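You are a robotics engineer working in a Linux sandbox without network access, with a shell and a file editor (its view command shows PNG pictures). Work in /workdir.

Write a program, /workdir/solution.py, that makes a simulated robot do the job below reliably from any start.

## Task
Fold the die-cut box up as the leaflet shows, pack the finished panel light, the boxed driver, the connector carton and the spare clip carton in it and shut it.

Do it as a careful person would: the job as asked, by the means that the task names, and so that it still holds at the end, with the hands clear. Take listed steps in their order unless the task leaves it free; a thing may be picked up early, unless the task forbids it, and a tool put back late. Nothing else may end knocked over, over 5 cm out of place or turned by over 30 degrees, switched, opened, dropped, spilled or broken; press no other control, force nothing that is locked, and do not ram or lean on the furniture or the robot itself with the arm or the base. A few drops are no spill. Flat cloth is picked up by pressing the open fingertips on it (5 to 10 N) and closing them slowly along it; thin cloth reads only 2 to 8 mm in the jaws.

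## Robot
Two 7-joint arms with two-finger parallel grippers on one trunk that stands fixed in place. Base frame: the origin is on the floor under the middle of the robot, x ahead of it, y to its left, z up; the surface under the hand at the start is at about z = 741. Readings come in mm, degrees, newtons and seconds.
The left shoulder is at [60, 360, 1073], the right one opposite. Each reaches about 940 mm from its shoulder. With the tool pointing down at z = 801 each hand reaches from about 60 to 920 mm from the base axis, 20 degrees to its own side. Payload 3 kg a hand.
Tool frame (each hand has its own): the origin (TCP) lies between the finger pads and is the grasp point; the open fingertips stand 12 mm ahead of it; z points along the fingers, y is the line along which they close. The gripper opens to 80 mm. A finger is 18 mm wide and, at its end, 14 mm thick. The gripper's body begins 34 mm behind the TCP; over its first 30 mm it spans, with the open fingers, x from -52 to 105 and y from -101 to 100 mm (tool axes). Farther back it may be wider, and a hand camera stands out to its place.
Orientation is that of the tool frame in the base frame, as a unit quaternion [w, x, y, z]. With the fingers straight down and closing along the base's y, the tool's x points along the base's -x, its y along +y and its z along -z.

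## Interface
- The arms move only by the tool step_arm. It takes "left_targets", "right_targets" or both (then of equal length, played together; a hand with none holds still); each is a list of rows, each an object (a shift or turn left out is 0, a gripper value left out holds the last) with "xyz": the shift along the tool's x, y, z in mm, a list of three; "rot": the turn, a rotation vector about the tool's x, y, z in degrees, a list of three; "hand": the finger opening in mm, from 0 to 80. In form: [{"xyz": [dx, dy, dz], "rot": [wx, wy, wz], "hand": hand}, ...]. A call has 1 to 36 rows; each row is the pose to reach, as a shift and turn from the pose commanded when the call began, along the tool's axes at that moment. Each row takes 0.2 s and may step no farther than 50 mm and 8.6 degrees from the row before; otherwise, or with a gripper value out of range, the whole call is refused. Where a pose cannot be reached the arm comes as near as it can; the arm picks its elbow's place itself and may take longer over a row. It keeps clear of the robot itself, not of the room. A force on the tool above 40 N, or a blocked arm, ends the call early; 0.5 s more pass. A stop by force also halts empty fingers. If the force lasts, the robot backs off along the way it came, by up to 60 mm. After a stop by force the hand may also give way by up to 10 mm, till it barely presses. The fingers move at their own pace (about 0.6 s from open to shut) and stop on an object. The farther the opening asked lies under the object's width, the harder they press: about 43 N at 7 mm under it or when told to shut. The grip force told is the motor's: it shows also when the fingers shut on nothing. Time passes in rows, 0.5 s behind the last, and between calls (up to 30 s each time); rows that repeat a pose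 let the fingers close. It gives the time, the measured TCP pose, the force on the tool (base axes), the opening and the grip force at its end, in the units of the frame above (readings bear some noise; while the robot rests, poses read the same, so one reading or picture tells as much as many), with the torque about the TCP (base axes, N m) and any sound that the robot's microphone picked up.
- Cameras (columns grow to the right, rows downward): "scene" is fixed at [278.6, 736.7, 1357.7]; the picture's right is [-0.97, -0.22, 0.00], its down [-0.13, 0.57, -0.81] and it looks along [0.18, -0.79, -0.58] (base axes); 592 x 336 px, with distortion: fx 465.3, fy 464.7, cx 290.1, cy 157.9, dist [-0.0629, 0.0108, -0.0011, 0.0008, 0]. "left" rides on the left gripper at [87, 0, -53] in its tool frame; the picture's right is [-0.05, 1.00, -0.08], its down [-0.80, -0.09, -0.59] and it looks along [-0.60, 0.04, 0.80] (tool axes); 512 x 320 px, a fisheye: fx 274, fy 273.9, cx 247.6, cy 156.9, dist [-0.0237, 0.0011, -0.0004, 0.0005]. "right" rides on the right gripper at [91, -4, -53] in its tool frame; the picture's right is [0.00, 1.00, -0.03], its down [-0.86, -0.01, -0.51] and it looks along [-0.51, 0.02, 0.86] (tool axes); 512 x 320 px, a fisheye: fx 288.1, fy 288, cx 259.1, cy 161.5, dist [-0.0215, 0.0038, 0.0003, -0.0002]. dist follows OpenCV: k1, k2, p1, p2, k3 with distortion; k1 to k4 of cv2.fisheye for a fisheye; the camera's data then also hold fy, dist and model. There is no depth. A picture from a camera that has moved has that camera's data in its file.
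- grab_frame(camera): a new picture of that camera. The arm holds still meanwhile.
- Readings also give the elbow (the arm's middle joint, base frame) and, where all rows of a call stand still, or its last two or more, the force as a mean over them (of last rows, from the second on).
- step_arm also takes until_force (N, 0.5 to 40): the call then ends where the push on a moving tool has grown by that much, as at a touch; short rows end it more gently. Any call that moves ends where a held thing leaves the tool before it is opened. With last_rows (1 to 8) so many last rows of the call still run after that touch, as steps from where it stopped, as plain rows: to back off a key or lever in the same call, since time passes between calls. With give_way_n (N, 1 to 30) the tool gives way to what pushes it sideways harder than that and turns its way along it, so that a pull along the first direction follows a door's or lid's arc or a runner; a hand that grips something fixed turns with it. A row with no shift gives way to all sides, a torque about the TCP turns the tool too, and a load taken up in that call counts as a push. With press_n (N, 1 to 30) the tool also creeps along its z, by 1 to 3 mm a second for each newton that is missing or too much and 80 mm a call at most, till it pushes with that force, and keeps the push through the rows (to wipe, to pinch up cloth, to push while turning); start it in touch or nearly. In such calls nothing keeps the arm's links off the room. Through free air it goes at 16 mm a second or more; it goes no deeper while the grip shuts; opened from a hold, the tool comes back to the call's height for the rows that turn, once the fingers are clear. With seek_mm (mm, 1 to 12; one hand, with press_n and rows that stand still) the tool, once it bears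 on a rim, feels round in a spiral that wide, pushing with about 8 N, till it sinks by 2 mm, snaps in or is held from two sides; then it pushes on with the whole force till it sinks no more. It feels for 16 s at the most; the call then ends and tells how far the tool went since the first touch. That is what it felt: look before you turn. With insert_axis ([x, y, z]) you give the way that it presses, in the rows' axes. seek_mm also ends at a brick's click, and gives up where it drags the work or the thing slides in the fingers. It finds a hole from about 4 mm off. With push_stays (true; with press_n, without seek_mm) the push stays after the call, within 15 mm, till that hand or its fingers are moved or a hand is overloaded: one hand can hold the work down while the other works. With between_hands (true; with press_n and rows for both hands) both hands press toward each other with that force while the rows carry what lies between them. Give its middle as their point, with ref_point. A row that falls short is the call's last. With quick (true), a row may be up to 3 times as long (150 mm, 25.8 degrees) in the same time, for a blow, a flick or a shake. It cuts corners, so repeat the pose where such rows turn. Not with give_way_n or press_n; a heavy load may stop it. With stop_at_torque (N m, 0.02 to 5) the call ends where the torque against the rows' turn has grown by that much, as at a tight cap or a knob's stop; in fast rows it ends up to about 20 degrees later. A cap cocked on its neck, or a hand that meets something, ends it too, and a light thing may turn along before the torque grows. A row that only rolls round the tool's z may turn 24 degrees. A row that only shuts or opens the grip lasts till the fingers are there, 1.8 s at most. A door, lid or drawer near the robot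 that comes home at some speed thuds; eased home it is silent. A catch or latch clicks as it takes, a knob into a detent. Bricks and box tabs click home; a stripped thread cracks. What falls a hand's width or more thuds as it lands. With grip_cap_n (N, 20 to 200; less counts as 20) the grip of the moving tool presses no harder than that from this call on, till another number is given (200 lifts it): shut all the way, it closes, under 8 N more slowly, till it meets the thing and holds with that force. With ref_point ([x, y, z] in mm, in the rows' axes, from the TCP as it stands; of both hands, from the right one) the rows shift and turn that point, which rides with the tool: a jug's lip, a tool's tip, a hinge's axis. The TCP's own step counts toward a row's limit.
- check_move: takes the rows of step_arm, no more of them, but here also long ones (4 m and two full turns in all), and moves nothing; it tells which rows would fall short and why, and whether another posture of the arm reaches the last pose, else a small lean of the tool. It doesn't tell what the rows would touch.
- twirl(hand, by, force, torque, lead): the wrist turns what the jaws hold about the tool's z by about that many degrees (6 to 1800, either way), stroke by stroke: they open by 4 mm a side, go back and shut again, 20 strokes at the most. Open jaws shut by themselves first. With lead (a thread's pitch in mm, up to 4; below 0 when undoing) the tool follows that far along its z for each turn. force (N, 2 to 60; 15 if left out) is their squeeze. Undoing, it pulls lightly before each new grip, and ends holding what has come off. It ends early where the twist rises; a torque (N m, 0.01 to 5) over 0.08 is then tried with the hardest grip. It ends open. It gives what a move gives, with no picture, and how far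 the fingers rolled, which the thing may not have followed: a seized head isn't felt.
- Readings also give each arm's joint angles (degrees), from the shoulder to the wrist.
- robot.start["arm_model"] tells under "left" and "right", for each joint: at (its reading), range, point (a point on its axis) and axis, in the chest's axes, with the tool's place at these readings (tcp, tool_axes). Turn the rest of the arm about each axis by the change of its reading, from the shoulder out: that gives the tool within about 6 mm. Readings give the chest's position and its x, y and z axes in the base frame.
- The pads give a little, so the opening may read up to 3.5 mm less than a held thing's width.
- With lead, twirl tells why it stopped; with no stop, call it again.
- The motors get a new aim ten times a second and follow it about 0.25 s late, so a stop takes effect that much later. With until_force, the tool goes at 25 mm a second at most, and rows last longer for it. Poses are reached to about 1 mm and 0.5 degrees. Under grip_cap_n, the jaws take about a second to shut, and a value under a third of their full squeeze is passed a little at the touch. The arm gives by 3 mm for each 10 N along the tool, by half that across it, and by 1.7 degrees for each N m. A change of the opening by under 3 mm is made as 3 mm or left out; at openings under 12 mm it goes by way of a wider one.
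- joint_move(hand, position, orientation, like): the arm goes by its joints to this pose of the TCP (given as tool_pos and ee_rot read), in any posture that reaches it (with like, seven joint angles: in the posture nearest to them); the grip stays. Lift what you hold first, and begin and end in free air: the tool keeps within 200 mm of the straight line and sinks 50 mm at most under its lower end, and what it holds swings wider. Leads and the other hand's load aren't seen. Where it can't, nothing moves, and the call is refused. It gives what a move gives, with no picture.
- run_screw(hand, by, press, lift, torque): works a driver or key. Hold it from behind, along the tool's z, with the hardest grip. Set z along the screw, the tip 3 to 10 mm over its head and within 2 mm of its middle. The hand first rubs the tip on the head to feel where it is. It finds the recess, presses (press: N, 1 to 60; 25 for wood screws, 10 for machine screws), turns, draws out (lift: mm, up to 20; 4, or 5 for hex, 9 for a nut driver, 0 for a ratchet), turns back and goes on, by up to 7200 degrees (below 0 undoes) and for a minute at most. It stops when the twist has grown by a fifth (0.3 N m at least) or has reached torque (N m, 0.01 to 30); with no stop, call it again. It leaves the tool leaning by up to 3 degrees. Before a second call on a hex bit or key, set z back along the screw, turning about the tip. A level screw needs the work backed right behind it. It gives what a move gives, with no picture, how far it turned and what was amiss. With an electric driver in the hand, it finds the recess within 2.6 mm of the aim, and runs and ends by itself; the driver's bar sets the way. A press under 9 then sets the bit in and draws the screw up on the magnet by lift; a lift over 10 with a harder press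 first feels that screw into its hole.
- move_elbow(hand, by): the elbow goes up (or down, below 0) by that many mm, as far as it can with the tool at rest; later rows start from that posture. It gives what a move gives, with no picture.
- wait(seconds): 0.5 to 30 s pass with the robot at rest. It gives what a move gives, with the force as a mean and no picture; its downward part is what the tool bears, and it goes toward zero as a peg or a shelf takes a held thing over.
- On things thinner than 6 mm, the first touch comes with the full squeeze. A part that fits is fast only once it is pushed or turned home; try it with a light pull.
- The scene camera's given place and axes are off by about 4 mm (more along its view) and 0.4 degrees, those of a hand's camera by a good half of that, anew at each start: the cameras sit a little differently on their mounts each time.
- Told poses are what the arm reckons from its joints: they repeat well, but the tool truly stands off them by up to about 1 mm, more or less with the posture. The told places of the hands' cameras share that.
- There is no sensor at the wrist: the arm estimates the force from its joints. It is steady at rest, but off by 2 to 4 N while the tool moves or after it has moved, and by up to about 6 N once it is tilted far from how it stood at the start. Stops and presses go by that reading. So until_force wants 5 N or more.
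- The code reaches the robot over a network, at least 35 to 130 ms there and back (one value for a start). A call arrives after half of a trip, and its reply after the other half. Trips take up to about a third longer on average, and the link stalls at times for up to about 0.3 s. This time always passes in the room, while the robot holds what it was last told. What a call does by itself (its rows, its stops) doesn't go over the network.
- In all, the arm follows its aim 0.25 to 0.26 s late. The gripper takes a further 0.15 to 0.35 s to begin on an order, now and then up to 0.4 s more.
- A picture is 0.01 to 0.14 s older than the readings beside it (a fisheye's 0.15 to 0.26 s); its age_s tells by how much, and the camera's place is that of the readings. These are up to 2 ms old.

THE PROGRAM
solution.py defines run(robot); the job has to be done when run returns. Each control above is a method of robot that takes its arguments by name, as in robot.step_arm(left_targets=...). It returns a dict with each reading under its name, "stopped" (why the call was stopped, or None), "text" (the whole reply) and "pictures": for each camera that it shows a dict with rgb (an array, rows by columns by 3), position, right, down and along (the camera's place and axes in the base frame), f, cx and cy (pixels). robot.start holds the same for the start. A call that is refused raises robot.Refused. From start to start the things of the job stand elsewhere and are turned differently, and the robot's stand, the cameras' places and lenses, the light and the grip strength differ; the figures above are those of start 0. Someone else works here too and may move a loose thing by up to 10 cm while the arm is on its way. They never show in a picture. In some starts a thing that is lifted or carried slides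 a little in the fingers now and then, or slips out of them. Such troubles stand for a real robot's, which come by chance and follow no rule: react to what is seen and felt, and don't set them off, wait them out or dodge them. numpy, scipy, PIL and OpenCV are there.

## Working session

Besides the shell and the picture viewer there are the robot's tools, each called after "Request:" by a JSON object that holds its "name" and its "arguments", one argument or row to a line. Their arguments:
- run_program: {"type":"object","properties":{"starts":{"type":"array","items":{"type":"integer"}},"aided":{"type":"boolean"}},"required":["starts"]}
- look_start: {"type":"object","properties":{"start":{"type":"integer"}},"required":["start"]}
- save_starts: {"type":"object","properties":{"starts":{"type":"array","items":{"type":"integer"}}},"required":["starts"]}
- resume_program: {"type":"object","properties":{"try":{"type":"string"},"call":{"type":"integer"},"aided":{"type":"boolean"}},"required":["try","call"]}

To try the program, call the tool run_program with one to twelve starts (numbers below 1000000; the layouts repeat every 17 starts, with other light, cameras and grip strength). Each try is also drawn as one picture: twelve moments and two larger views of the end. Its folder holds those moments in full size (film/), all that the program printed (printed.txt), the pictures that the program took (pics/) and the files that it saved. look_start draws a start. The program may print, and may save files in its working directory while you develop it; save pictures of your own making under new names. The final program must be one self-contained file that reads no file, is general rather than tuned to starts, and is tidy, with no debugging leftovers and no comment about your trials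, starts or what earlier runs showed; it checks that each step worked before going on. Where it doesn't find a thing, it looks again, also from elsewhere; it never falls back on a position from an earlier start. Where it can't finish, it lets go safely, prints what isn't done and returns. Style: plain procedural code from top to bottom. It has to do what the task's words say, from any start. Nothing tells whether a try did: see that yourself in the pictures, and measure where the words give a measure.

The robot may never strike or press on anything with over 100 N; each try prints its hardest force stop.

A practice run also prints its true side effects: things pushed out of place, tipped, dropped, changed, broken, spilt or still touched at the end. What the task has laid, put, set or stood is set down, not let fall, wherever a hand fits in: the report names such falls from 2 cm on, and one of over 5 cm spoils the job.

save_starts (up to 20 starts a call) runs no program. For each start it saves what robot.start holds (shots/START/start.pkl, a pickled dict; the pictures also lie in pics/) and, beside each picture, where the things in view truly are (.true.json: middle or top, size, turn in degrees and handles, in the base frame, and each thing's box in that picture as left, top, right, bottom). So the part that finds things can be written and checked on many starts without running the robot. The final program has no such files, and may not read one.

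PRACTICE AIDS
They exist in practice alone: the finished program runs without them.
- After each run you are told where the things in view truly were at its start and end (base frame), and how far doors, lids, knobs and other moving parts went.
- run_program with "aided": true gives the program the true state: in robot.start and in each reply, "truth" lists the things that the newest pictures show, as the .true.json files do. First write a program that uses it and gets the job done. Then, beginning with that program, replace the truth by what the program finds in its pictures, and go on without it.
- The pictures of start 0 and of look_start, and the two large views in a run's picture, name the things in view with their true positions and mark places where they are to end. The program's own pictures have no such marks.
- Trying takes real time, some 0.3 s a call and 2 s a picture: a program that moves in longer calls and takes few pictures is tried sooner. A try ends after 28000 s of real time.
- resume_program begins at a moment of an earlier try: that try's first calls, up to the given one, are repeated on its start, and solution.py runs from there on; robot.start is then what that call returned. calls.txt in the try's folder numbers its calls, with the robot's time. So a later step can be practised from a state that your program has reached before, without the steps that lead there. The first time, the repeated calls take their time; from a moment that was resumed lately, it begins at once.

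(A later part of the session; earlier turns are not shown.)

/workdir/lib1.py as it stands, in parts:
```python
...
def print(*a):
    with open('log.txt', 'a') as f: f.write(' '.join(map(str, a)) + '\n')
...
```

```bash
cd /workdir && cat s4.py
```

```text
# ---------------------------------------------------------------- packing

LAMP_PLACE = np.array([24.5, -10.0])
CARTON_LANE = -86.5


def take_lamp():
    """Lift the panel light out of its rack by its top."""
    for _ in range(3):
        views = []
        for shift in ((-50, -80), (-10, 80)):
            travel('left', [raised(job.aim['left'], 260), (job.rack + [*shift, 250], orient(180, 12), 80)])
            views.append(take_view('left'))
        lamp = find_lamp(views)
        if lamp is None:
            continue
        job.rack = lamp.middle
        grasp = lamp.middle + 58 * UP, orient(180 + lamp.yaw), 70
        travel('left', [shifted(grasp, 100 * UP)])
        set_elbow('left', 0)
        travel('left', [shifted(grasp, 50 * UP)], step=20)
        if not go('left', [grasp], step=3, until_force=6) and 32 < set_fingers('left', 0, grip_cap_n=200) < 40:
            if carry('left', [shifted(grasp[:2], 85 * UP)], 10):
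                return
        set_fingers('left', 70)
    raise Stuck('the panel light could not be lifted')


def lay_lamp():
    """Stand the light in the tray, leaning on the front wall with its face up, and let it go."""
    along, across = box_vector(0, *heading(35)), box_vector(0, *heading(125))
    leaning = box_point(24, 87.3, 56.8) + 29 * along + 18 * across, box_orient(0, 0, 55)
    way = [(box_point(24, 120, 235), box_orient(0)), shifted(leaning, 70 * UP), shifted(leaning, 25 * UP)]
    if not carry('left', way, 25):
        raise Stuck('the panel light slipped')
    feel('left', leaning, 8)
    resting = job.aim['left']
    go('left', [opened(resting, width) for width in (36, 38, 42, 46, 50, 54, 54, 54)])
    travel('left', [shifted(resting, 55 * along), shifted(resting, 55 * along + 40 * UP)], step=12)


def lower_lamp():
    """Push the leaning light off the wall by its upper rim, and let it down as the fingers draw back."""
    upright = box_orient(90)
    travel('left', [(box_point(25, 160, 170), upright, 0), (box_point(25, 135, 110), upright)])
    way = (112, 102), (104, 96), (98, 92), (91, 89), (100, 82), (125, 82)
    go('left', [(box_point(25, v, z), upright) for v, z in way], step=2.5)


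def find_lamp_in_box(views):
    """Where the light's face lies in the tray, as (u, v), or None unless it lies flat."""
    def model(values, view):
        return outline_of(view, LAMP_RIM @ np.eye(2, 3) + box_point(*values, 39), SHADES[WHITE, BROWN])
    fits = []
    for u, v, _ in block((0, 15, 30), (-25, -10, 5), (0,)):
        values = fit_outline(views, model, (u, v), (20, 20))
        found, in_view = edge_evidence(views, model, values)
        fits.append((found / max(in_view, 60), *values))
    return np.array(max(fits)[1:]) if max(fits)[0] > 0.55 else None


def slide_lamp(u, v, shift):
    """Press lightly on the light's face and slide it. Returns whether the face was felt."""
    upright = box_orient(90)
    hover('left', (box_point(u, v, 66), upright, 0), 135)
    idle = reading('left', 'ft_force')
    felt = feel('left', (box_point(u, v, 52), upright), 7, 1)
    if felt:
        way = [job.aim['left']] * 8 + [shifted(job.aim['left'], box_vector(*shift, 0))]
        go('left', way, press_n=float(np.clip(6 + idle[2], 2, 12)), step=1.5)
    travel('left', [raised(job.aim['left'], 135)])
    stand_aside('left', 150)
    return felt


def pack_lamp():
    take_lamp()
    lay_lamp()
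    for _ in range(3):
        lower_lamp()
        if slide_lamp(25, -35, (0, -16)):
            break
    for attempt in range(6):
        place = find_lamp_in_box(look(['left']))
        if place is None:
            slide_lamp(25, -35, (0, -10))
        elif np.any(abs(place - LAMP_PLACE) > (2 + 0.4 * attempt, 4 + 0.6 * attempt)):
            slide_lamp(*place, LAMP_PLACE - place)
        else:
            stand_aside('left', 300)
            set_fingers('right', 30)
            travel('right', [flap_grip(AJAR, 60, 30, 90)], step=15)
            stand_aside('right')
            return
    raise Stuck('the panel light does not lie in its place')


def lower_carton(v, width):
    """Carry the held carton over the lid, and set it down beside the light. Returns whether it lies there."""
    look(['left'])
    upright = box_orient(180)
    position, rotation = raised(job.aim['right'], 135)
    corner = np.array([min(position[0], job.origin[0] + 200), *position[1:]]), rotation
    way = [corner, (box_point(CARTON_LANE + 30, -230, 135), upright), (box_point(CARTON_LANE, v, 98), upright)]
    if not carry('right', way, 25):
        return False
    job.aim['right'] = tool_pose('right')
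    for u in CARTON_LANE + np.array([0, -5, 5]):
        if go('right', [(box_point(u, v, 88), upright)], step=10):
            return False
        if not go('right', [(box_point(u, v, 34), upright)], step=3, until_force=6):
            feel('right', (box_point(u, v, 23), upright), 4, 1)
        if not holds_something('right'):
            return False
        if in_box(job.aim['right'][0])[2] < 38:
            set_fingers('right', width + 5)
            travel('right', [raised(job.aim['right'], 95)], step=10)
            return True
        go('right', [raised(job.aim['right'], 88)], step=10)
    raise Stuck('a carton does not fit in')


def nudge(start, end):
    """Push a carton along its lane with the shut fingers."""
    upright = job.aim['right'][1]
    travel('right', [(box_point(CARTON_LANE, start, 95), upright, 0), (box_point(CARTON_LANE, start, 75), upright, 0)])
    if not go('right', [(box_point(CARTON_LANE, start, 26), upright)], step=3, until_force=6):
        go('right', [(box_point(CARTON_LANE, end, 26), upright)], step=3, until_force=6)
    away = shifted(job.aim['right'], box_vector(0, 4 * np.sign(start - end), 0))
    travel('right', [away, raised(away, 95)], step=15)


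def pack_carton(name, v):
    for _ in range(6):
        spot_carton(name)
        grasp = choose_grasp(name, [SPANS[name]], [0])
        if grasp is None:
            set_aside(name, distance_to(covered_by_box(GRID, job.origin, job.yaw)))
        elif take_carton(name, grasp):
            if lower_carton(v, reading('right', 'grip_width')):
                del job.cartons[name]
                return
            job.cartons[name].foot = job.aim['right'][0]
            stand_aside('right', 400)
            look(HANDS, 'back')
    raise Stuck(f'the {name} could not be packed')


def pack_cartons():
    look(HANDS)
    pack_carton('boxed driver', -24)
    nudge(33, -5)
    pack_carton('connector carton', 38)
    nudge(2, 29)
    pack_carton('spare clip carton', 12)


# ---------------------------------------------------------------- shutting

def behind_box(angle):
    """The rear finger backs the back wall while the front finger holds the lid down at this angle."""
    return on_back_pad(box_point(0, -100, 36), angle - 194, 76)


def on_flap(angle, flap, depth=27):
    """The edge of the shut fingers on the outside of the flap."""
    rotation = box_orient(90, 0, 15)
    point = on_lid(angle, 185.2) + depth * backward(angle + flap) + 1.5 * backward(angle + flap - 90)
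    return point - rotation @ [-9, 0, TIP], rotation, 0


def lift_lid():
    """Hook the lid at its end, leaning far enough for the palm to clear the flap, and swing it past upright."""
    stand_aside('right', 400)
    look(HANDS, 'back', 'flap')
    pinch_side(70)
    hook_under(9, 177.5, -58)
    go('right', [behind_lid(angle, np.interp(angle, (12, 35, 90), (177, 172, 160)), np.interp(angle, (45, 90), (-58, -35)))
                 for angle in np.linspace(10, 112, 32)], grip_cap_n=200)
    let_side_go()


def lower_lid():
    """Bring the lid down until its wings are in, and slide the hand back over it."""
    way = [behind_lid(angle, 160, lean) for angle, lean in np.linspace((112, -35), (135, -49), 5)]
    way += [behind_lid(146, 125, -38), behind_lid(156, 90, -28), on_back_pad(box_point(0, -110, 58), -20, 76),
            shifted(behind_box(158), box_vector(0, -5, 0)), behind_box(158)]
    if go('right', way, until_force=14):
        raise Stuck('the wings do not go in')


def follow_box():
    """The box slides ahead of the right hand, so find it anew and back it again."""
    for _ in range(2):
        job.folds.update(back=89, lid=68, flap=57)
        look(['left'], 'lid', 'flap')
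        travel('right', [behind_box(158)], step=3, turn=2)


def seam_shows(view):
    """Whether the dark seam behind the front wall's top shows. A flap that lies outside hides it."""
    edge = np.array([[box_point(u, 89, 56), box_point(u + 1, 89, 56), box_point(u, 90, 56)] for u in range(-90, 91, 4)])
    strength = edge_profiles(view, outline_of(view, edge, SHADES[WHITE, TABLE]), 4)[1]
    return np.median(strength, 0).max() > 0.07


def tuck_flap(flap):
    """Bend the flap in to this angle and lead it inside the front wall. Returns whether it went in."""
    follow_box()
    hover('left', on_flap(160, 58, 38), 155, 20)
    go('left', [on_flap(160, flap, 24)], step=12)
    last = on_flap(173, 98, 11)
    move({'left': [on_flap(164, flap), on_flap(168, flap), last], 'right': [behind_box(angle) for angle in (164, 168, 173)]},
         step=2, turn=1)
    travel('left', [shifted(last, box_vector(0, 12, 4))], step=8)
    stand_aside('left')
    job.folds.update(back=88, lid=85, flap=100)
    return seam_shows(look(['left'])[0])


def press_lid(angle):
    """Press the lid down to this angle and let it go. Returns whether it stays level with the walls."""
    go('right', [behind_box(172), behind_box(angle)], step=2, turn=1, until_force=20)
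    travel('right', [shifted(behind_box(172), box_vector(0, -20, 10))], step=8)
    stand_aside('right')
    job.folds.update(lid=92, flap=88)
    look(HANDS, 'lid')
    return job.folds['lid'] > 90


def shut_lid():
    lift_lid()
    lower_lid()
    for flap in (114, 118, 122):
        if tuck_flap(flap):
            break
        travel('right', [behind_box(158), shifted(behind_box(152), box_vector(0, -6, 0)), behind_box(158)], step=3, turn=2)
    else:
        raise Stuck('the flap does not go in')
    for angle in (179.5, 181, 183):
        if press_lid(angle):
            return
        if job.folds['lid'] < 78:
            break
        hover('right', shifted(behind_box(170), box_vector(0, -10, 0)), 130)
    raise Stuck('the lid does not stay down')


# ---------------------------------------------------------------- the whole job

STEPS = {'find the things': survey,
         'clear the work place': clear_work_place,
         'slide the blank there': slide_blank,
         'check the cameras': check_cameras,
         'fold the sides up': fold_sides,
         'fold the ears in': fold_ears,
         'fold the front wall and lock it': fold_front,
         'fold the wings, the back wall and the flap': crease_lid,
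         'pack the panel light': pack_lamp,
         'pack the three cartons': pack_cartons,
         'shut the lid': shut_lid}


def begin(robot):
    job.robot, job.reply, job.arms, job.heard = robot, robot.start, robot.start['arm_model'], ''
    job.aim = {hand: tool_pose(hand) for hand in HANDS}
    job.mount = {hand: np.zeros(6) for hand in HANDS}
    job.folds = dict.fromkeys(PANELS, 0)


def let_go(hand):
    """Set down what the hand holds, open it and raise it, as far as that can be done."""
    with suppress(Stuck, job.robot.Refused):
        job.aim[hand] = tool_pose(hand)
        if holds_something(hand):
            feel(hand, job.aim[hand], 200)
        set_fingers(hand, reading(hand, 'grip_width') + 15)
        go(hand, [shifted(job.aim[hand], 100 * UP)], until_force=12)


def run(robot):
    begin(robot)
    for number, step in enumerate(STEPS.values()):
        try:
            step()
        except (Stuck, robot.Refused) as trouble:
            for hand in HANDS:
                let_go(hand)
            print(f"Stopped: {trouble}. Not done: {'; '.join(list(STEPS)[number:])}.")
            return
    print('The box is folded, packed and shut.')
```

```bash
cd /workdir && ls runs/101_start114 && tail -5 runs/101_start114/calls.txt | cut -c1-400 && grep -n -i -E "thud|left the|slip|leaves|stopped" runs/101_start114/calls.txt | cut -c1-250 | head -40; cat s3.py | sed -n 1,200p
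```

```text
calls.txt
film
film.png
pics
printed.txt
solution.py
712 1425.4 s step_arm
713 1426.5 s wait
714 1426.5 s grab_frame
715 1427.6 s wait
716 1427.6 s grab_frame


# ---------------------------------------------------------------- getting ready

ELBOW = {'left': 10, 'right': 38}
SHOULDER = np.array([60.0, -360.0])
SPANS = {'boxed driver': 0, 'connector carton': 1, 'spare clip carton': 1}   # how each is held for packing
LEANS = (0, -20, 20, 32, 44)    # how far the hand may lean, away from its camera, to get at a carton


def survey():
    """Look over the table and find the blank, the panel light and the cartons."""
    for shift in (0, -70, 60):
        views = []
        for x, lean, *places in ((440, 20, 230, -360), (570, 10, 380, -280), (690, 0, 180, -450)):
            for hand, y in zip(HANDS, places):
                travel(hand, [(np.array([x + shift, y + shift, 1080.0]), orient(180, lean), 80)])
            views += [take_view(hand) for hand in HANDS]
        job.origin, job.yaw, share = find_blank(views, 741)
        if share < 0.6:
            continue
        map_table(views)
        lamp = find_lamp(views[::2])
        if lamp is None:
            continue
        job.rack = lamp.middle
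        job.cartons = {name: find_carton(name, views[1::2]) for name in CARTONS}
        if all(job.cartons.values()):
            return
    raise Stuck('not everything was found')


def plan_places():
    """Where the box is to stand (x, y, yaw) at each stage: in reach, and clear of the rack and the leaflet."""
    def edge(y):
        return np.polyval(job.edge, y)
    y = min(-40, job.rack[1] - 310)
    job.side_place = np.array([np.clip(480, edge(y) + 125, edge(y) + 140), y, -9])
    y = min(0, job.rack[1] - 350)
    job.tray_place = np.array([np.clip(500, edge(y) + 125, edge(y) + 170), y, -6])
    y = min(90, job.rack[1] - 165)
    job.wing_place = np.array([max(edge(y - 260) + 146, edge(y) + 125, 450), y, -9])
    y = min(0, job.rack[1] - 300)
    job.pack_place = np.array([np.clip(500, edge(y) + 135, edge(y) + 180), y, 0])


def distance_to(mask):
    return ndimage.distance_transform_edt(~mask) * CELL


def cells_of(points):
    cells = np.clip(np.round((points[..., :2] - GRID[0, 0]) / CELL), 0, np.subtract(GRID.shape[:2], 1))
    return tuple(cells.astype(int).T)


def marked(points):
    mask = np.zeros(GRID.shape[:2], bool)
    mask[cells_of(points)] = True
    return mask


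def room_around_blank():
    """How far each place of the table is from all that the blank will pass over."""
    path = [*np.linspace([*job.origin[:2], job.yaw], job.side_place, 5), job.tray_place, job.wing_place, job.pack_place]
    return distance_to(np.any([covered_by_box(GRID, place, place[2]) for place in path], 0))


def standing_card():
    """Points along the edges of the walls, wings and flap that have been folded up."""
    points = np.vstack([PANEL_SAMPLES[panel][:, 0] @ rotation[:, :2].T + shift
                        for panel, (rotation, shift) in panel_frames(job.origin, job.yaw, job.folds).items()
                        if panel not in LYING_PANELS])
    return points[points[:, 2] > job.origin[2] + 6]


def other_cartons(name):
    return [carton for other, carton in job.cartons.items() if other != name]


def leeway(name, pose):
    """How far the right hand stays from the limits of its reach, the leaflet, the other cartons and the box."""
    position, rotation, width = pose
    half = width / 2 + FINGER + 3
    hand = np.vstack([block((-9, 9), (-half, half), (TIP, 0)), block((-30, 30), np.arange(-100, 101, 25), (-34,)),
                      block((-52, 106), (-25, 25), (-50, -100))]) @ rotation.T + position
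    reach, wrist_reach = (norm(position[:2] - back * rotation[:2, 2] - SHOULDER) for back in (0, 210))
    gaps = [776 - wrist_reach, wrist_reach - (410 if reach - wrist_reach > 80 else 290),
            norm(hand[:, None, :2] - job.leaflet).min(initial=100) + 10]
    for other in other_cartons(name):
        local = (hand - other.foot) @ spin(UP, other.yaw)
        gaps.append(norm(np.maximum(abs(local) - np.multiply(other.size, (0.5, 0.5, 1)), 0)).min())
    card = (standing_card()[:, None] - position - np.outer((0, 30, 60), UP)) @ rotation
    for part in [block((-11, 11), (-half - 5, half + 5), (TIP, -34))] + HAND_BLOCKS:
        gaps.append(norm(card - np.clip(card, part.min(0), part.max(0))).min(initial=100))
    return min(gaps)


def choose_pose(name, height, jaws, leans):
    """The best pose this high over a carton's foot with one of these (azimuth, opening) and leans, or None."""
    carton = job.cartons[name]
    point, outward = carton.foot + height * UP, bearing(carton.foot[:2] - SHOULDER)
    options = []
    for azimuth, width in jaws:
        twist = (azimuth - outward - 85) % 360 + 85
        for lean in leans if twist < 378 and 100 < twist + outward < 420 else ():
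            pose = point, orient(azimuth, *-lean * heading(azimuth)), width
            gap = leeway(name, pose)
            if gap > 4:
                options.append((abs(lean) + width / 4 + abs(twist - 200) / 20 - 3 * min(gap, 20), pose))
    return min(options, key=lambda option: option[0])[1] if options else None


def choose_grasp(name, spans, leans):
    """The best grasp with the jaws along the carton's length (span 0) or width (span 1), or None."""
    carton = job.cartons[name]
    jaws = [(carton.yaw + 90 * span + turn, min(carton.size[span] + 20, 80)) for span in spans for turn in (90, 270)]
    return choose_pose(name, max(20, carton.size[2] - 6), jaws, leans)


def spot_carton(name):
    """Look at a carton from close by, and around for it from several sides if it does not show there."""
    last = job.cartons[name].foot[:2]
    places = [last, last, last, job.aim['right'][0][:2], box_point(0, -200, 0)[:2], box_point(-40, 0, 0)[:2]]
    places += [np.array([np.polyval(job.edge, y) + depth, y]) for y in (-350, -550) for depth in (120, 380)]
    for number, place in enumerate(places):
        azimuth = 180 + 75 * (number % 3)
        for height in (300 if number else 180, 180, 200):
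            outward = place + 0.4 * height * heading(azimuth) - SHOULDER
            eye = SHOULDER + outward / norm(outward) * np.clip(norm(outward), 300, 730)
            lean = 20 if norm(outward) < 280 and azimuth == 180 else 0
            above = np.r_[eye, job.origin[2] + height], orient(azimuth, lean), 80
            travel('right', [raised(job.aim['right'], 180), above])
            set_elbow('right', 0)
            carton = find_carton(name, [take_view('right')])
            if carton is None:
                break
            job.cartons[name], moved, place = carton, norm(carton.foot[:2] - place), carton.foot[:2]
            if carton.share > (0.8 - 0.03 * number if height < 300 and moved < 25 else 0.98):
                return
    raise Stuck(f'the {name} was not found')


def take_carton(name, grasp):
    """Pick a carton up. Returns whether it is in the fingers."""
    position, rotation, width = grasp
    travel('right', [raised(grasp, 150)])
    set_elbow('right', 0)
    travel('right', [shifted(grasp, 30 * UP)], step=20)
    if not feel('right', grasp, 0):
        held = set_fingers('right', 0, grip_cap_n=20)
        if held > 15 and abs(min(held + 21, 80) - width) < 4:
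            return carry('right', [raised((position, rotation), 135)], 15)
        set_fingers('right', width)
    travel('right', [raised(job.aim['right'], 135)], step=15)
    return False


def drag_carton(name):
    """Slide a carton under the shut fingers, out of a place that is too tight for a grasp."""
    carton = job.cartons[name]
    pose = choose_pose(name, carton.size[2] + 16, [(azimuth, 0) for azimuth in range(0, 360, 15)], LEANS)
    shifts = [np.r_[70 * heading(direction), 0] for direction in range(0, 360, 15)]
    shifts = [shift for shift in shifts if pose and leeway(name, shifted(pose, shift)) > 4]
    if not shifts:
        raise Stuck(f'the {name} lies where the hand cannot get at it')
    things = np.vstack([job.leaflet, standing_card()[:, :2], *(other.foot[:2] for other in other_cartons(name))])
    tightness = 1 / (distance_to(~job.table | marked(things)) + CELL)
    shift = min(shifts, key=lambda shift: tightness[cells_of(np.linspace(pose[0], pose[0] + shift, 12))].sum())
    travel('right', [raised(pose, 150)])
    set_elbow('right', 0)
    travel('right', [shifted(pose, 10 * UP)], step=15)
    if feel('right', pose, 10, 0.8):
        pressed = shifted(job.aim['right'], -1.5 * UP)
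        go('right', [pressed], step=0.5)
        go('right', [shifted(pressed, shift)], step=4, until_force=12)
    travel('right', [raised(job.aim['right'], 135)], step=15)


def make_room(name):
    """Ease the open lid down out of the hand's way; if it is down already, drag the carton clear."""
    if job.folds['back'] < 3:
        drag_carton(name)
        return
    flat = on_card(0, -240, box_orient(180), 3)
    travel('right', [raised(flat, 180), shifted(flat, 60 * UP)], step=20)
    feel('right', flat, 2)
    travel('right', [raised(flat, 180)], step=20)
    job.folds['back'] = 0


def set_aside(name, room):
    """Put a carton on a free part of the table that is easy to reach."""
    for _ in range(6):
        spot_carton(name)
        carton, grasp = job.cartons[name], choose_grasp(name, (0, 1), LEANS)
        if grasp is None:
            make_room(name)
            continue
        reach = norm(GRID - SHOULDER)
        margins = [room - 100, distance_to(~job.table) - 55, distance_to(marked(job.leaflet)) - 135, 740 - reach,
```

View /workdir/runs/101_start114/film.png

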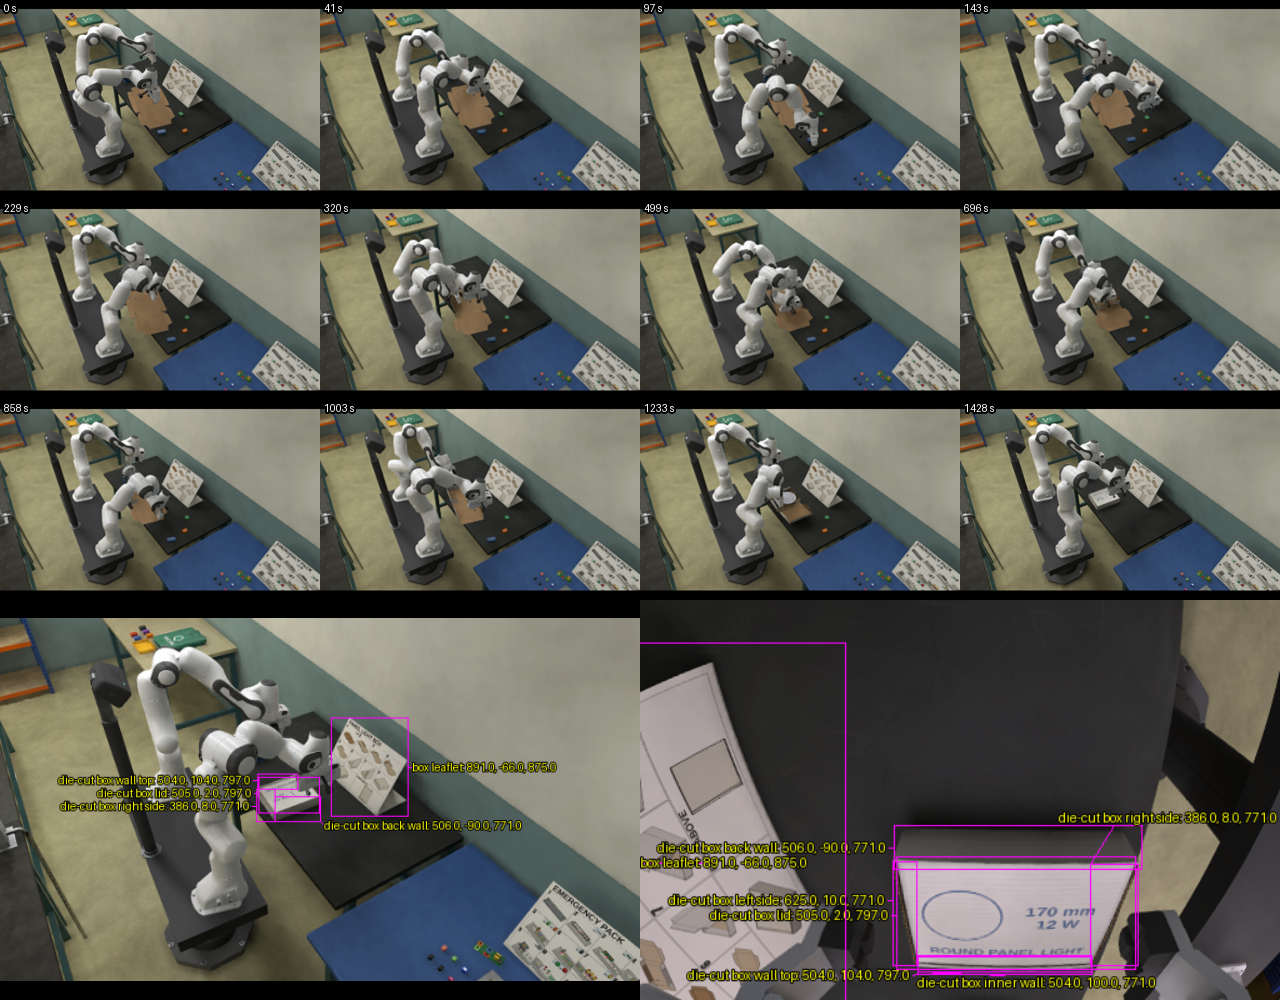

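```bash
cd /workdir && ls runs/101_start115/pics | grep png | tail -26 | tr '\n' ' '; echo; cat runs/101_start115/pics/$(ls runs/101_start115/pics | grep json | tail -1) | head -30; python3 - <<'E'
import glob,json,os
for d in sorted(glob.glob('runs/101_*')):
    fs=sorted(glob.glob(d+'/pics/*.png'))
    print(d[-8:], ''.join(os.path.basename(f).split('_')[1][0].upper() for f in fs))
E
```

```text
491_right.png 501_left.png 503_right.png 516_left.png 518_right.png 531_right.png 549_left.png 552_left.png 576_left.png 587_left.png 597_left.png 606_left.png 608_right.png 611_right.png 619_left.png 634_right.png 641_left.png 657_right.png 664_left.png 677_left.png 679_right.png 696_left.png 699_left.png 711_left.png 718_left.png 720_right.png 
{"position": [537.0, -327.0, 1032.7], "right": [-0.9951, 0.0661, 0.073], "down": [0.0964, 0.8062, 0.5837], "along": [-0.0203, 0.5879, -0.8087], "f": 276.5, "cx": 259.0, "cy": 166.4, "fy": 276.5, "dist": [-0.0112, -0.0017, 0.0016, -0.0006], "model": "fisheye", "age_s": 0.226}start104 LRSLRLRLRRRLRLRLLLRRRLLLRRRRLRLRLLLRRRLRLLLRLRLRLLLRRRRLRLRRLLLLLRRLRLRLLRLLLLR
start106 LRSLRLRLRRRLRLRLRLLLRRRLLLRRRRLRLRLLLRRRLRLLLLRLRLRLLLRRRRLRLRRLLLLLRRLRLLRRRRLRLLRLLLLR
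start114 LRSLRLRLRRRRRLRLRLLLRRRLLLRRRRRLRLRLLLRRRLRLLLLLRLRLRLLLRRRRLRLRRLLLLLRRLRLRLLRLLLLR
start115 LRSLRLRLRRRLRLRLLLRRRLLLRRRRLRLRLLLRRRLRLLLRLRLRLLLRRRLRLRRLLLLLLRRLRLRLLRLLLLR
start116 LRSLRLRLRRRRRLRLRLLLRRRLLLRRRRLRLRLLLRRRLRLLLRLRLRLLLRRRRLRLRRLLLLLLRRLRLRLLRLLLLR
start117 LRSLRLRLRRRLRLRLLLRRRLLLRRRRLRLRLLLRRRLRLLLRLRLRLLLRRRRLRLRRLLLLLRRRRLRLRLLRLLLLR
start118 LRSLRLRLRRLRLRLRLLLRRRLLLRRRRLRLRLLLRRRLRLLLRLRLRLLLRRRLRLRRLLLLLRRLRLRLLRLLLLR
start119 LRSLRLRLRRRRLRLRLRLLLRRRLLLRRRRLRLRLLLRRRLRLLLRLRLRLLLRRRLRLRRLLLLLRRLRLRLLRLLLLR
start120 LRSLRLRLRRRLRLRLRLLLRRRLLLRRRRLRLRLLLRRRLRLLLRLRLRLLLRRRLRLRRLLLLLRRLRLRLLRLLLLR
start121 LRSLRLRLRRRRLRLRLLLRRRLLLRRRRLRLRLLLRRRLRLLLRLRLRLLLRRRRLRLRRLLLLLRRLRLRLLRLLLLR
start122 LRSLRLRLRRRLRLRLRLLLRRRLLLRRRRRLRLRLLLRRRLRLLLRLRLRLLLRRRRLRLRRLLLLLRRLRLRLLRLLLLR
start123 LRSLRLRLRRRLRLRLRLRLLLRRRLLLRRRRLRLRLLLRRRLRLLLLRLRLRLLLRRRRLRLRRLLLLLRRLRLRLLRLLLLR
```

```bash
cd /workdir && sed -n 200,260p s3.py; grep -n "def look" -A28 s2.py
```

```text
        margins = [room - 100, distance_to(~job.table) - 55, distance_to(marked(job.leaflet)) - 135, 740 - reach,
                   reach - 330, job.tray_place[1] - 200 - GRID[..., 1], np.full(room.shape, 10)]
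        margins += [norm(GRID - other.foot[:2]) - 105 for other in other_cartons(name)]
        spot = GRID.reshape(-1, 2)[np.argmax(30 * np.min(margins, 0) - norm(GRID - carton.foot[:2]))]
        foot = np.r_[spot, job.origin[2]]
        down = shifted(grasp[:2], foot - carton.foot)
        if take_carton(name, grasp) and carry('right', [raised(down, 135), shifted(down, 18 * UP)], 20):
            feel('right', down, 8, 1)
            carton.foot, placed = foot, holds_something('right')
            set_fingers('right', grasp[2], grip_cap_n=200)
            travel('right', [raised(down, 120)], step=20)
            if placed:
                return
    raise Stuck(f'the {name} could not be moved')


def clear_work_place():
    stand_aside('right')
    touch_card('left', 10, 20, box_orient(180))
    job.origin[2] = job.aim['left'][0][2] - TIP - 3
    stand_aside('left')
    plan_places()
    room = room_around_blank()
    for name, carton in sorted(job.cartons.items(), key=lambda item: room[cells_of(item[1].foot)]):
        if room[cells_of(carton.foot)] < 90 or not choose_grasp(name, [SPANS[name]], [0]):
            set_aside(name, room)


def look_at_blank():
    for hand in HANDS:
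        stand_aside(hand)
    origin, yaw, share = find_blank([take_view(hand) for hand in HANDS], job.origin[2])
    if share < 0.5:
        raise Stuck('the blank was not found')
    job.origin[:2], job.yaw = origin[:2], yaw


def slide_blank():
    """Slide the blank to the work place under both hands."""
    look_at_blank()
    for _ in range(8):
        touch_card('left', 10, 70, box_orient(180))
        touch_card('right', 60, -190, box_orient(180))
        job.origin[2] = np.mean([job.aim[hand][0][2] for hand in HANDS]) - TIP - 3
        shift, turn = np.r_[job.side_place[:2] - job.origin[:2], 0], job.side_place[2] - job.yaw
        ways = {}
        for hand in HANDS:
            position, rotation = job.aim[hand]
            ways[hand] = [(position - depth * UP, rotation) for depth in (1, 2, 3)]
            for t in np.linspace(0, 1, 6):
                turned = spin(UP, turn * t)
                ways[hand].append((job.origin + shift * t + turned @ (position - job.origin) - 4 * UP, turned @ rotation))
        if not move(ways, step=8, turn=2):
            job.origin, job.yaw = job.origin + shift, job.yaw + turn
        for hand in HANDS:
            travel(hand, [raised(job.aim[hand], 105)])
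        look_at_blank()
        if norm(job.side_place[:2] - job.origin[:2]) < 12 and abs(job.side_place[2] - job.yaw) < 3:
            return
    raise Stuck('the blank did not slide')

379:def look(hands, *creases):
380-    """Measure anew where the box stands and how far these creases are folded."""
381-    for u, z in ((-45, 15), (90, 15), (-45, -30)):
382-        views = [take_view(hand) for hand in hands]
383-        if fit_box(views, creases, 24, 0.6) or fit_box(views, creases, 112, 0.5):
384-            return views
385-        for hand in hands:
386-            travel(hand, [shifted(job.aim[hand], box_vector(u, SIDE[hand] * z, z))])
387-    raise Stuck('the box is not where or how it should be')
388-
389-
390-LAMP_RIM = polygon_samples(85 * heading(np.arange(0, 360, 5)).T, 7)
391-BLUE = (-2.6, 3.4)
392-CARTONS = {  # size, weights of redness and blueness that single out its colour, shades of its edge on table and card
393-    'boxed driver': ((70, 36, 22), BLUE, (0.2, 0.45, 0.87), (-0.85, -0.4, 0.35)),
394-    'connector carton': ((42, 30, 20), (1.45, -1.45), (0.93, 0.33, -0.15), (0.55, -0.45, -0.7)),
395-    'spare clip carton': ((42, 34, 20), (-4.0, -2.0), (0.05, 0.95, 0.3), (-0.98, 0, -0.2))}
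396-
397-
398-def find_lamp(views):
399-    """The middle and the yaw of the panel light as it stands on edge, its flange to the left."""
400-    def model(values, view):
401-        rotation = spin(UP, values[2]) @ spin([1, 0, 0], 92)
402-        rim = LAMP_RIM @ rotation[:, :2].T + [*values[:2], job.origin[2] + 89] - 15 * rotation[:, 2]
403-        return outline_of(view, rim, SHADES[WHITE, TABLE] * (rim[:, 0, 2:] > job.origin[2] + 70))
404-    fits = [(0, 0, 0, 0)]
405-    for view in views:
406-        tones, seen = against_table(view, job.origin[2] + 10)
407-        rack = largest_patch(seen & (tones[..., 1:] @ BLUE > 1) & job.table & (GRID[..., 1] > job.origin[1]))
```

```bash
cd /workdir && python3 - <<'E'
import glob,os
from PIL import Image, ImageDraw
ds=sorted(glob.glob('runs/101_*'))
M=Image.new('RGB',(512*3,320*4))
for i,d in enumerate(ds):
    fs=sorted(glob.glob(d+'/pics/*.png'))
    im=Image.open(fs[-7]).convert('RGB'); ImageDraw.Draw(im).text((4,4),d[-8:]+' '+os.path.basename(fs[-7]),fill='yellow')
    M.paste(im,(512*(i%3),320*(i//3)))
M.save('chk_packed.png')
M=Image.new('RGB',(512*3,320*5))
fs=sorted(glob.glob('runs/101_start106/pics/*.png'))[-18:-9]+sorted(glob.glob('runs/101_start117/pics/*.png'))[-17:-11]
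for i,f in enumerate(fs):
    im=Image.open(f).convert('RGB'); ImageDraw.Draw(im).text((4,4),f,fill='yellow')
    M.paste(im,(512*(i%3),320*(i//3)))
M.save('chk_repick.png')
E
```

```text
(no output)
```

View /workdir/chk_packed.png

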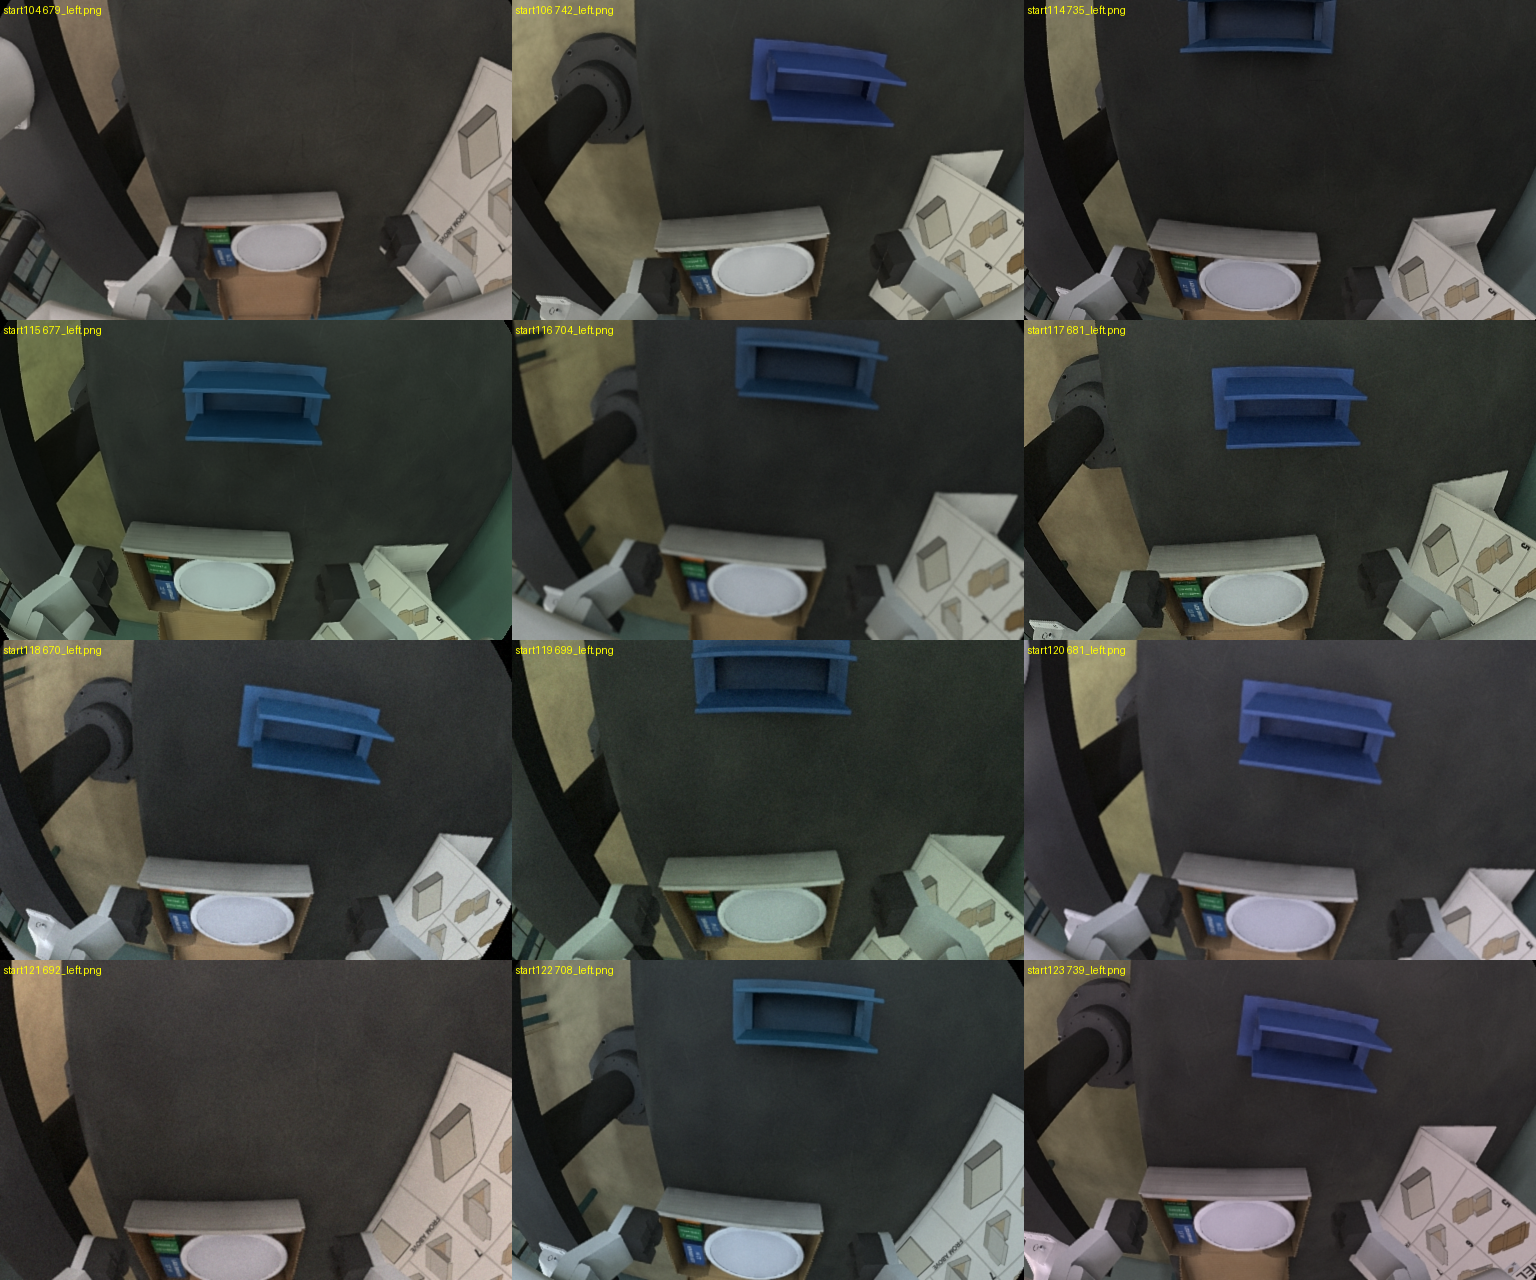

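View /workdir/chk_repick.png

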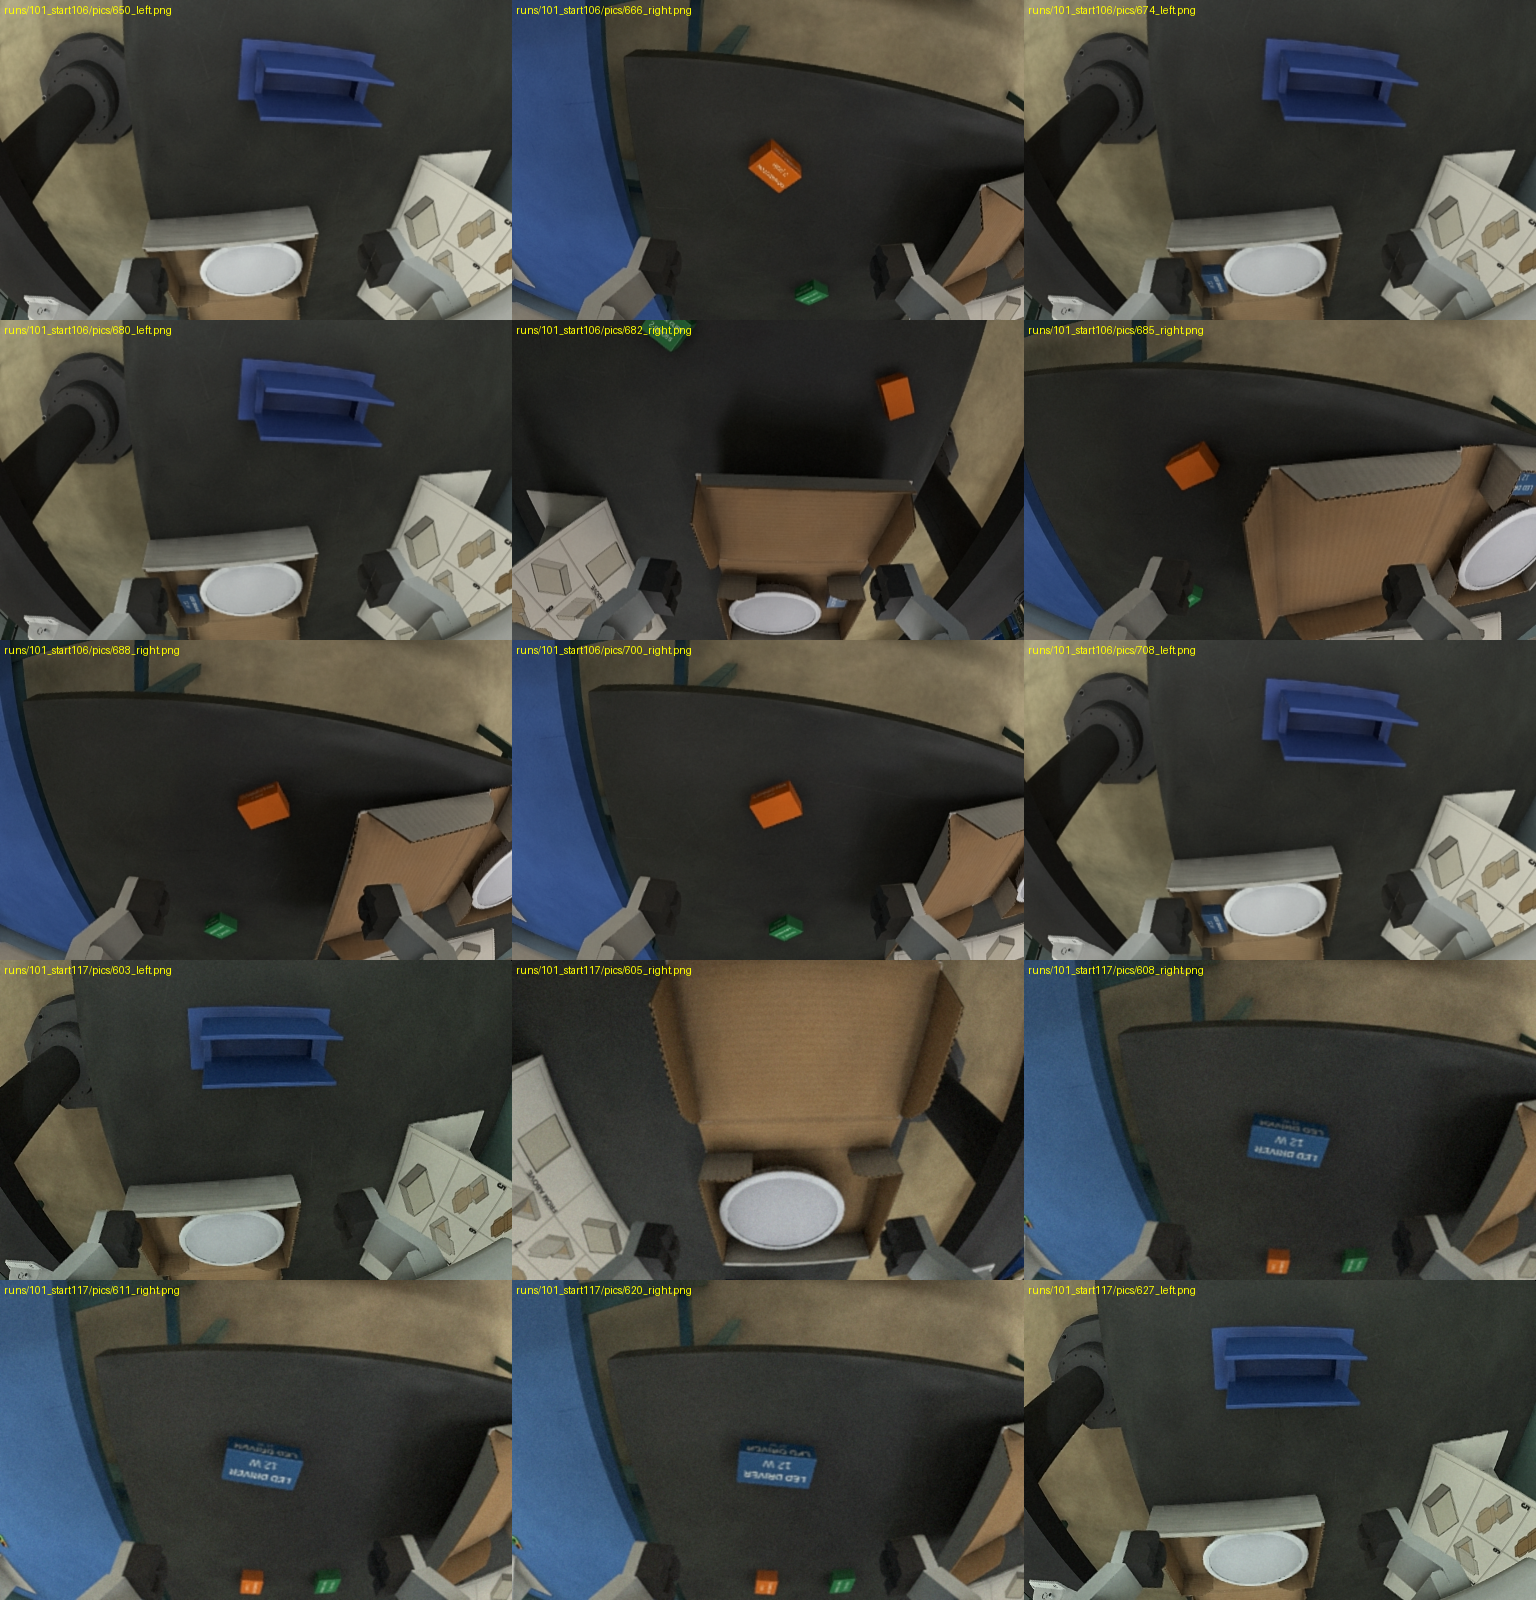

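```bash
cd /workdir && python3 - <<'E'
import glob,os
from PIL import Image, ImageDraw
ds=sorted(glob.glob('runs/101_*'))
M=Image.new('RGB',(540*3,240*4))
for i,d in enumerate(ds):
    fs=sorted(glob.glob(d+'/pics/*.png'))
    im=Image.open(fs[-6]).convert('RGB').crop((130,200,400,320)).resize((540,240),Image.LANCZOS)
    l=Image.open(fs[-7]).convert('RGB').crop((120,200,260,320)).resize((280,240),Image.LANCZOS)
    im.paste(l,(0,0)); ImageDraw.Draw(im).text((4,4),d[-8:],fill='yellow')
    M.paste(im,(540*(i%3),240*(i//3)))
M.save('chk_packed2.png')
M=Image.new('RGB',(320*5,200*4))
for r,s in enumerate((114,116,119,121)):
    fs=sorted(glob.glob(f'runs/101_start{s}/pics/*.png'))[9:14]
    for i,f in enumerate(fs):
        im=Image.open(f).convert('RGB').resize((320,200)); ImageDraw.Draw(im).text((4,4),f[9:],fill='yellow')
        M.paste(im,(320*i,200*r))
M.save('chk_clear.png')
for d in ds:
    fs=sorted(glob.glob(d+'/pics/*.png'))
    print(d[-8:],[os.path.basename(f)[:5] for f in fs[8:15]],[os.path.basename(f)[:5] for f in fs[-24:-11]])
E
```

```text
start104 ['021_r', '037_r', '054_r', '074_l', '076_r', '101_l', '103_r'] ['518_l', '520_r', '533_l', '535_r', '548_r', '565_l', '568_l', '594_l', '604_l', '613_l', '615_r', '618_r', '625_l']
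start106 ['021_r', '036_r', '052_r', '072_l', '074_r', '099_l', '101_r'] ['594_l', '619_l', '629_l', '637_l', '639_r', '642_r', '650_l', '666_r', '674_l', '680_l', '682_r', '685_r', '688_r']
start114 ['021_r', '036_r', '048_r', '060_r', '075_r', '095_l', '097_r'] ['571_l', '573_r', '585_l', '587_r', '601_r', '618_l', '621_l', '645_l', '656_l', '665_l', '667_r', '670_r', '677_l']
start115 ['021_r', '036_r', '048_r', '068_l', '071_r', '094_l', '097_r'] ['503_r', '516_l', '518_r', '531_r', '549_l', '552_l', '576_l', '587_l', '597_l', '606_l', '608_r', '611_r', '619_l']
start116 ['021_r', '036_r', '053_r', '068_r', '083_r', '105_l', '107_r'] ['534_r', '546_l', '548_r', '562_r', '578_l', '581_l', '606_l', '618_l', '628_l', '636_l', '638_r', '641_r', '649_l']
start117 ['021_r', '036_r', '052_r', '074_l', '077_r', '100_l', '103_r'] ['525_l', '527_r', '541_r', '557_l', '561_l', '585_l', '595_l', '603_l', '605_r', '608_r', '611_r', '620_r', '627_l']
start118 ['021_r', '037_r', '057_l', '059_r', '083_l', '085_r', '108_l'] ['510_l', '512_r', '524_l', '526_r', '540_r', '556_l', '560_l', '586_l', '596_l', '604_l', '606_r', '609_r', '617_l']
start119 ['021_r', '035_r', '052_r', '068_r', '087_l', '089_r', '112_l'] ['538_l', '540_r', '552_l', '554_r', '567_r', '585_l', '588_l', '612_l', '622_l', '630_l', '632_r', '635_r', '644_l']
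start120 ['021_r', '035_r', '051_r', '071_l', '073_r', '096_l', '099_r'] ['521_l', '523_r', '535_l', '537_r', '551_r', '568_l', '571_l', '596_l', '606_l', '614_l', '616_r', '619_r', '626_l']
start121 ['021_r', '036_r', '048_r', '065_r', '084_l', '086_r', '109_l'] ['529_l', '531_r', '545_l', '547_r', '559_r', '577_l', '580_l', '605_l', '616_l', '625_l', '627_r', '630_r', '638_l']
start122 ['021_r', '036_r', '053_r', '074_l', '077_r', '100_l', '103_r'] ['546_l', '548_r', '560_l', '562_r', '576_r', '593_l', '596_l', '622_l', '632_l', '640_l', '642_r', '645_r', '652_l']
start123 ['021_r', '036_r', '053_r', '073_l', '075_r', '100_l', '102_r'] ['577_l', '579_r', '592_l', '594_r', '607_r', '624_l', '627_l', '651_l', '662_l', '670_l', '672_r', '675_r', '684_l']
```

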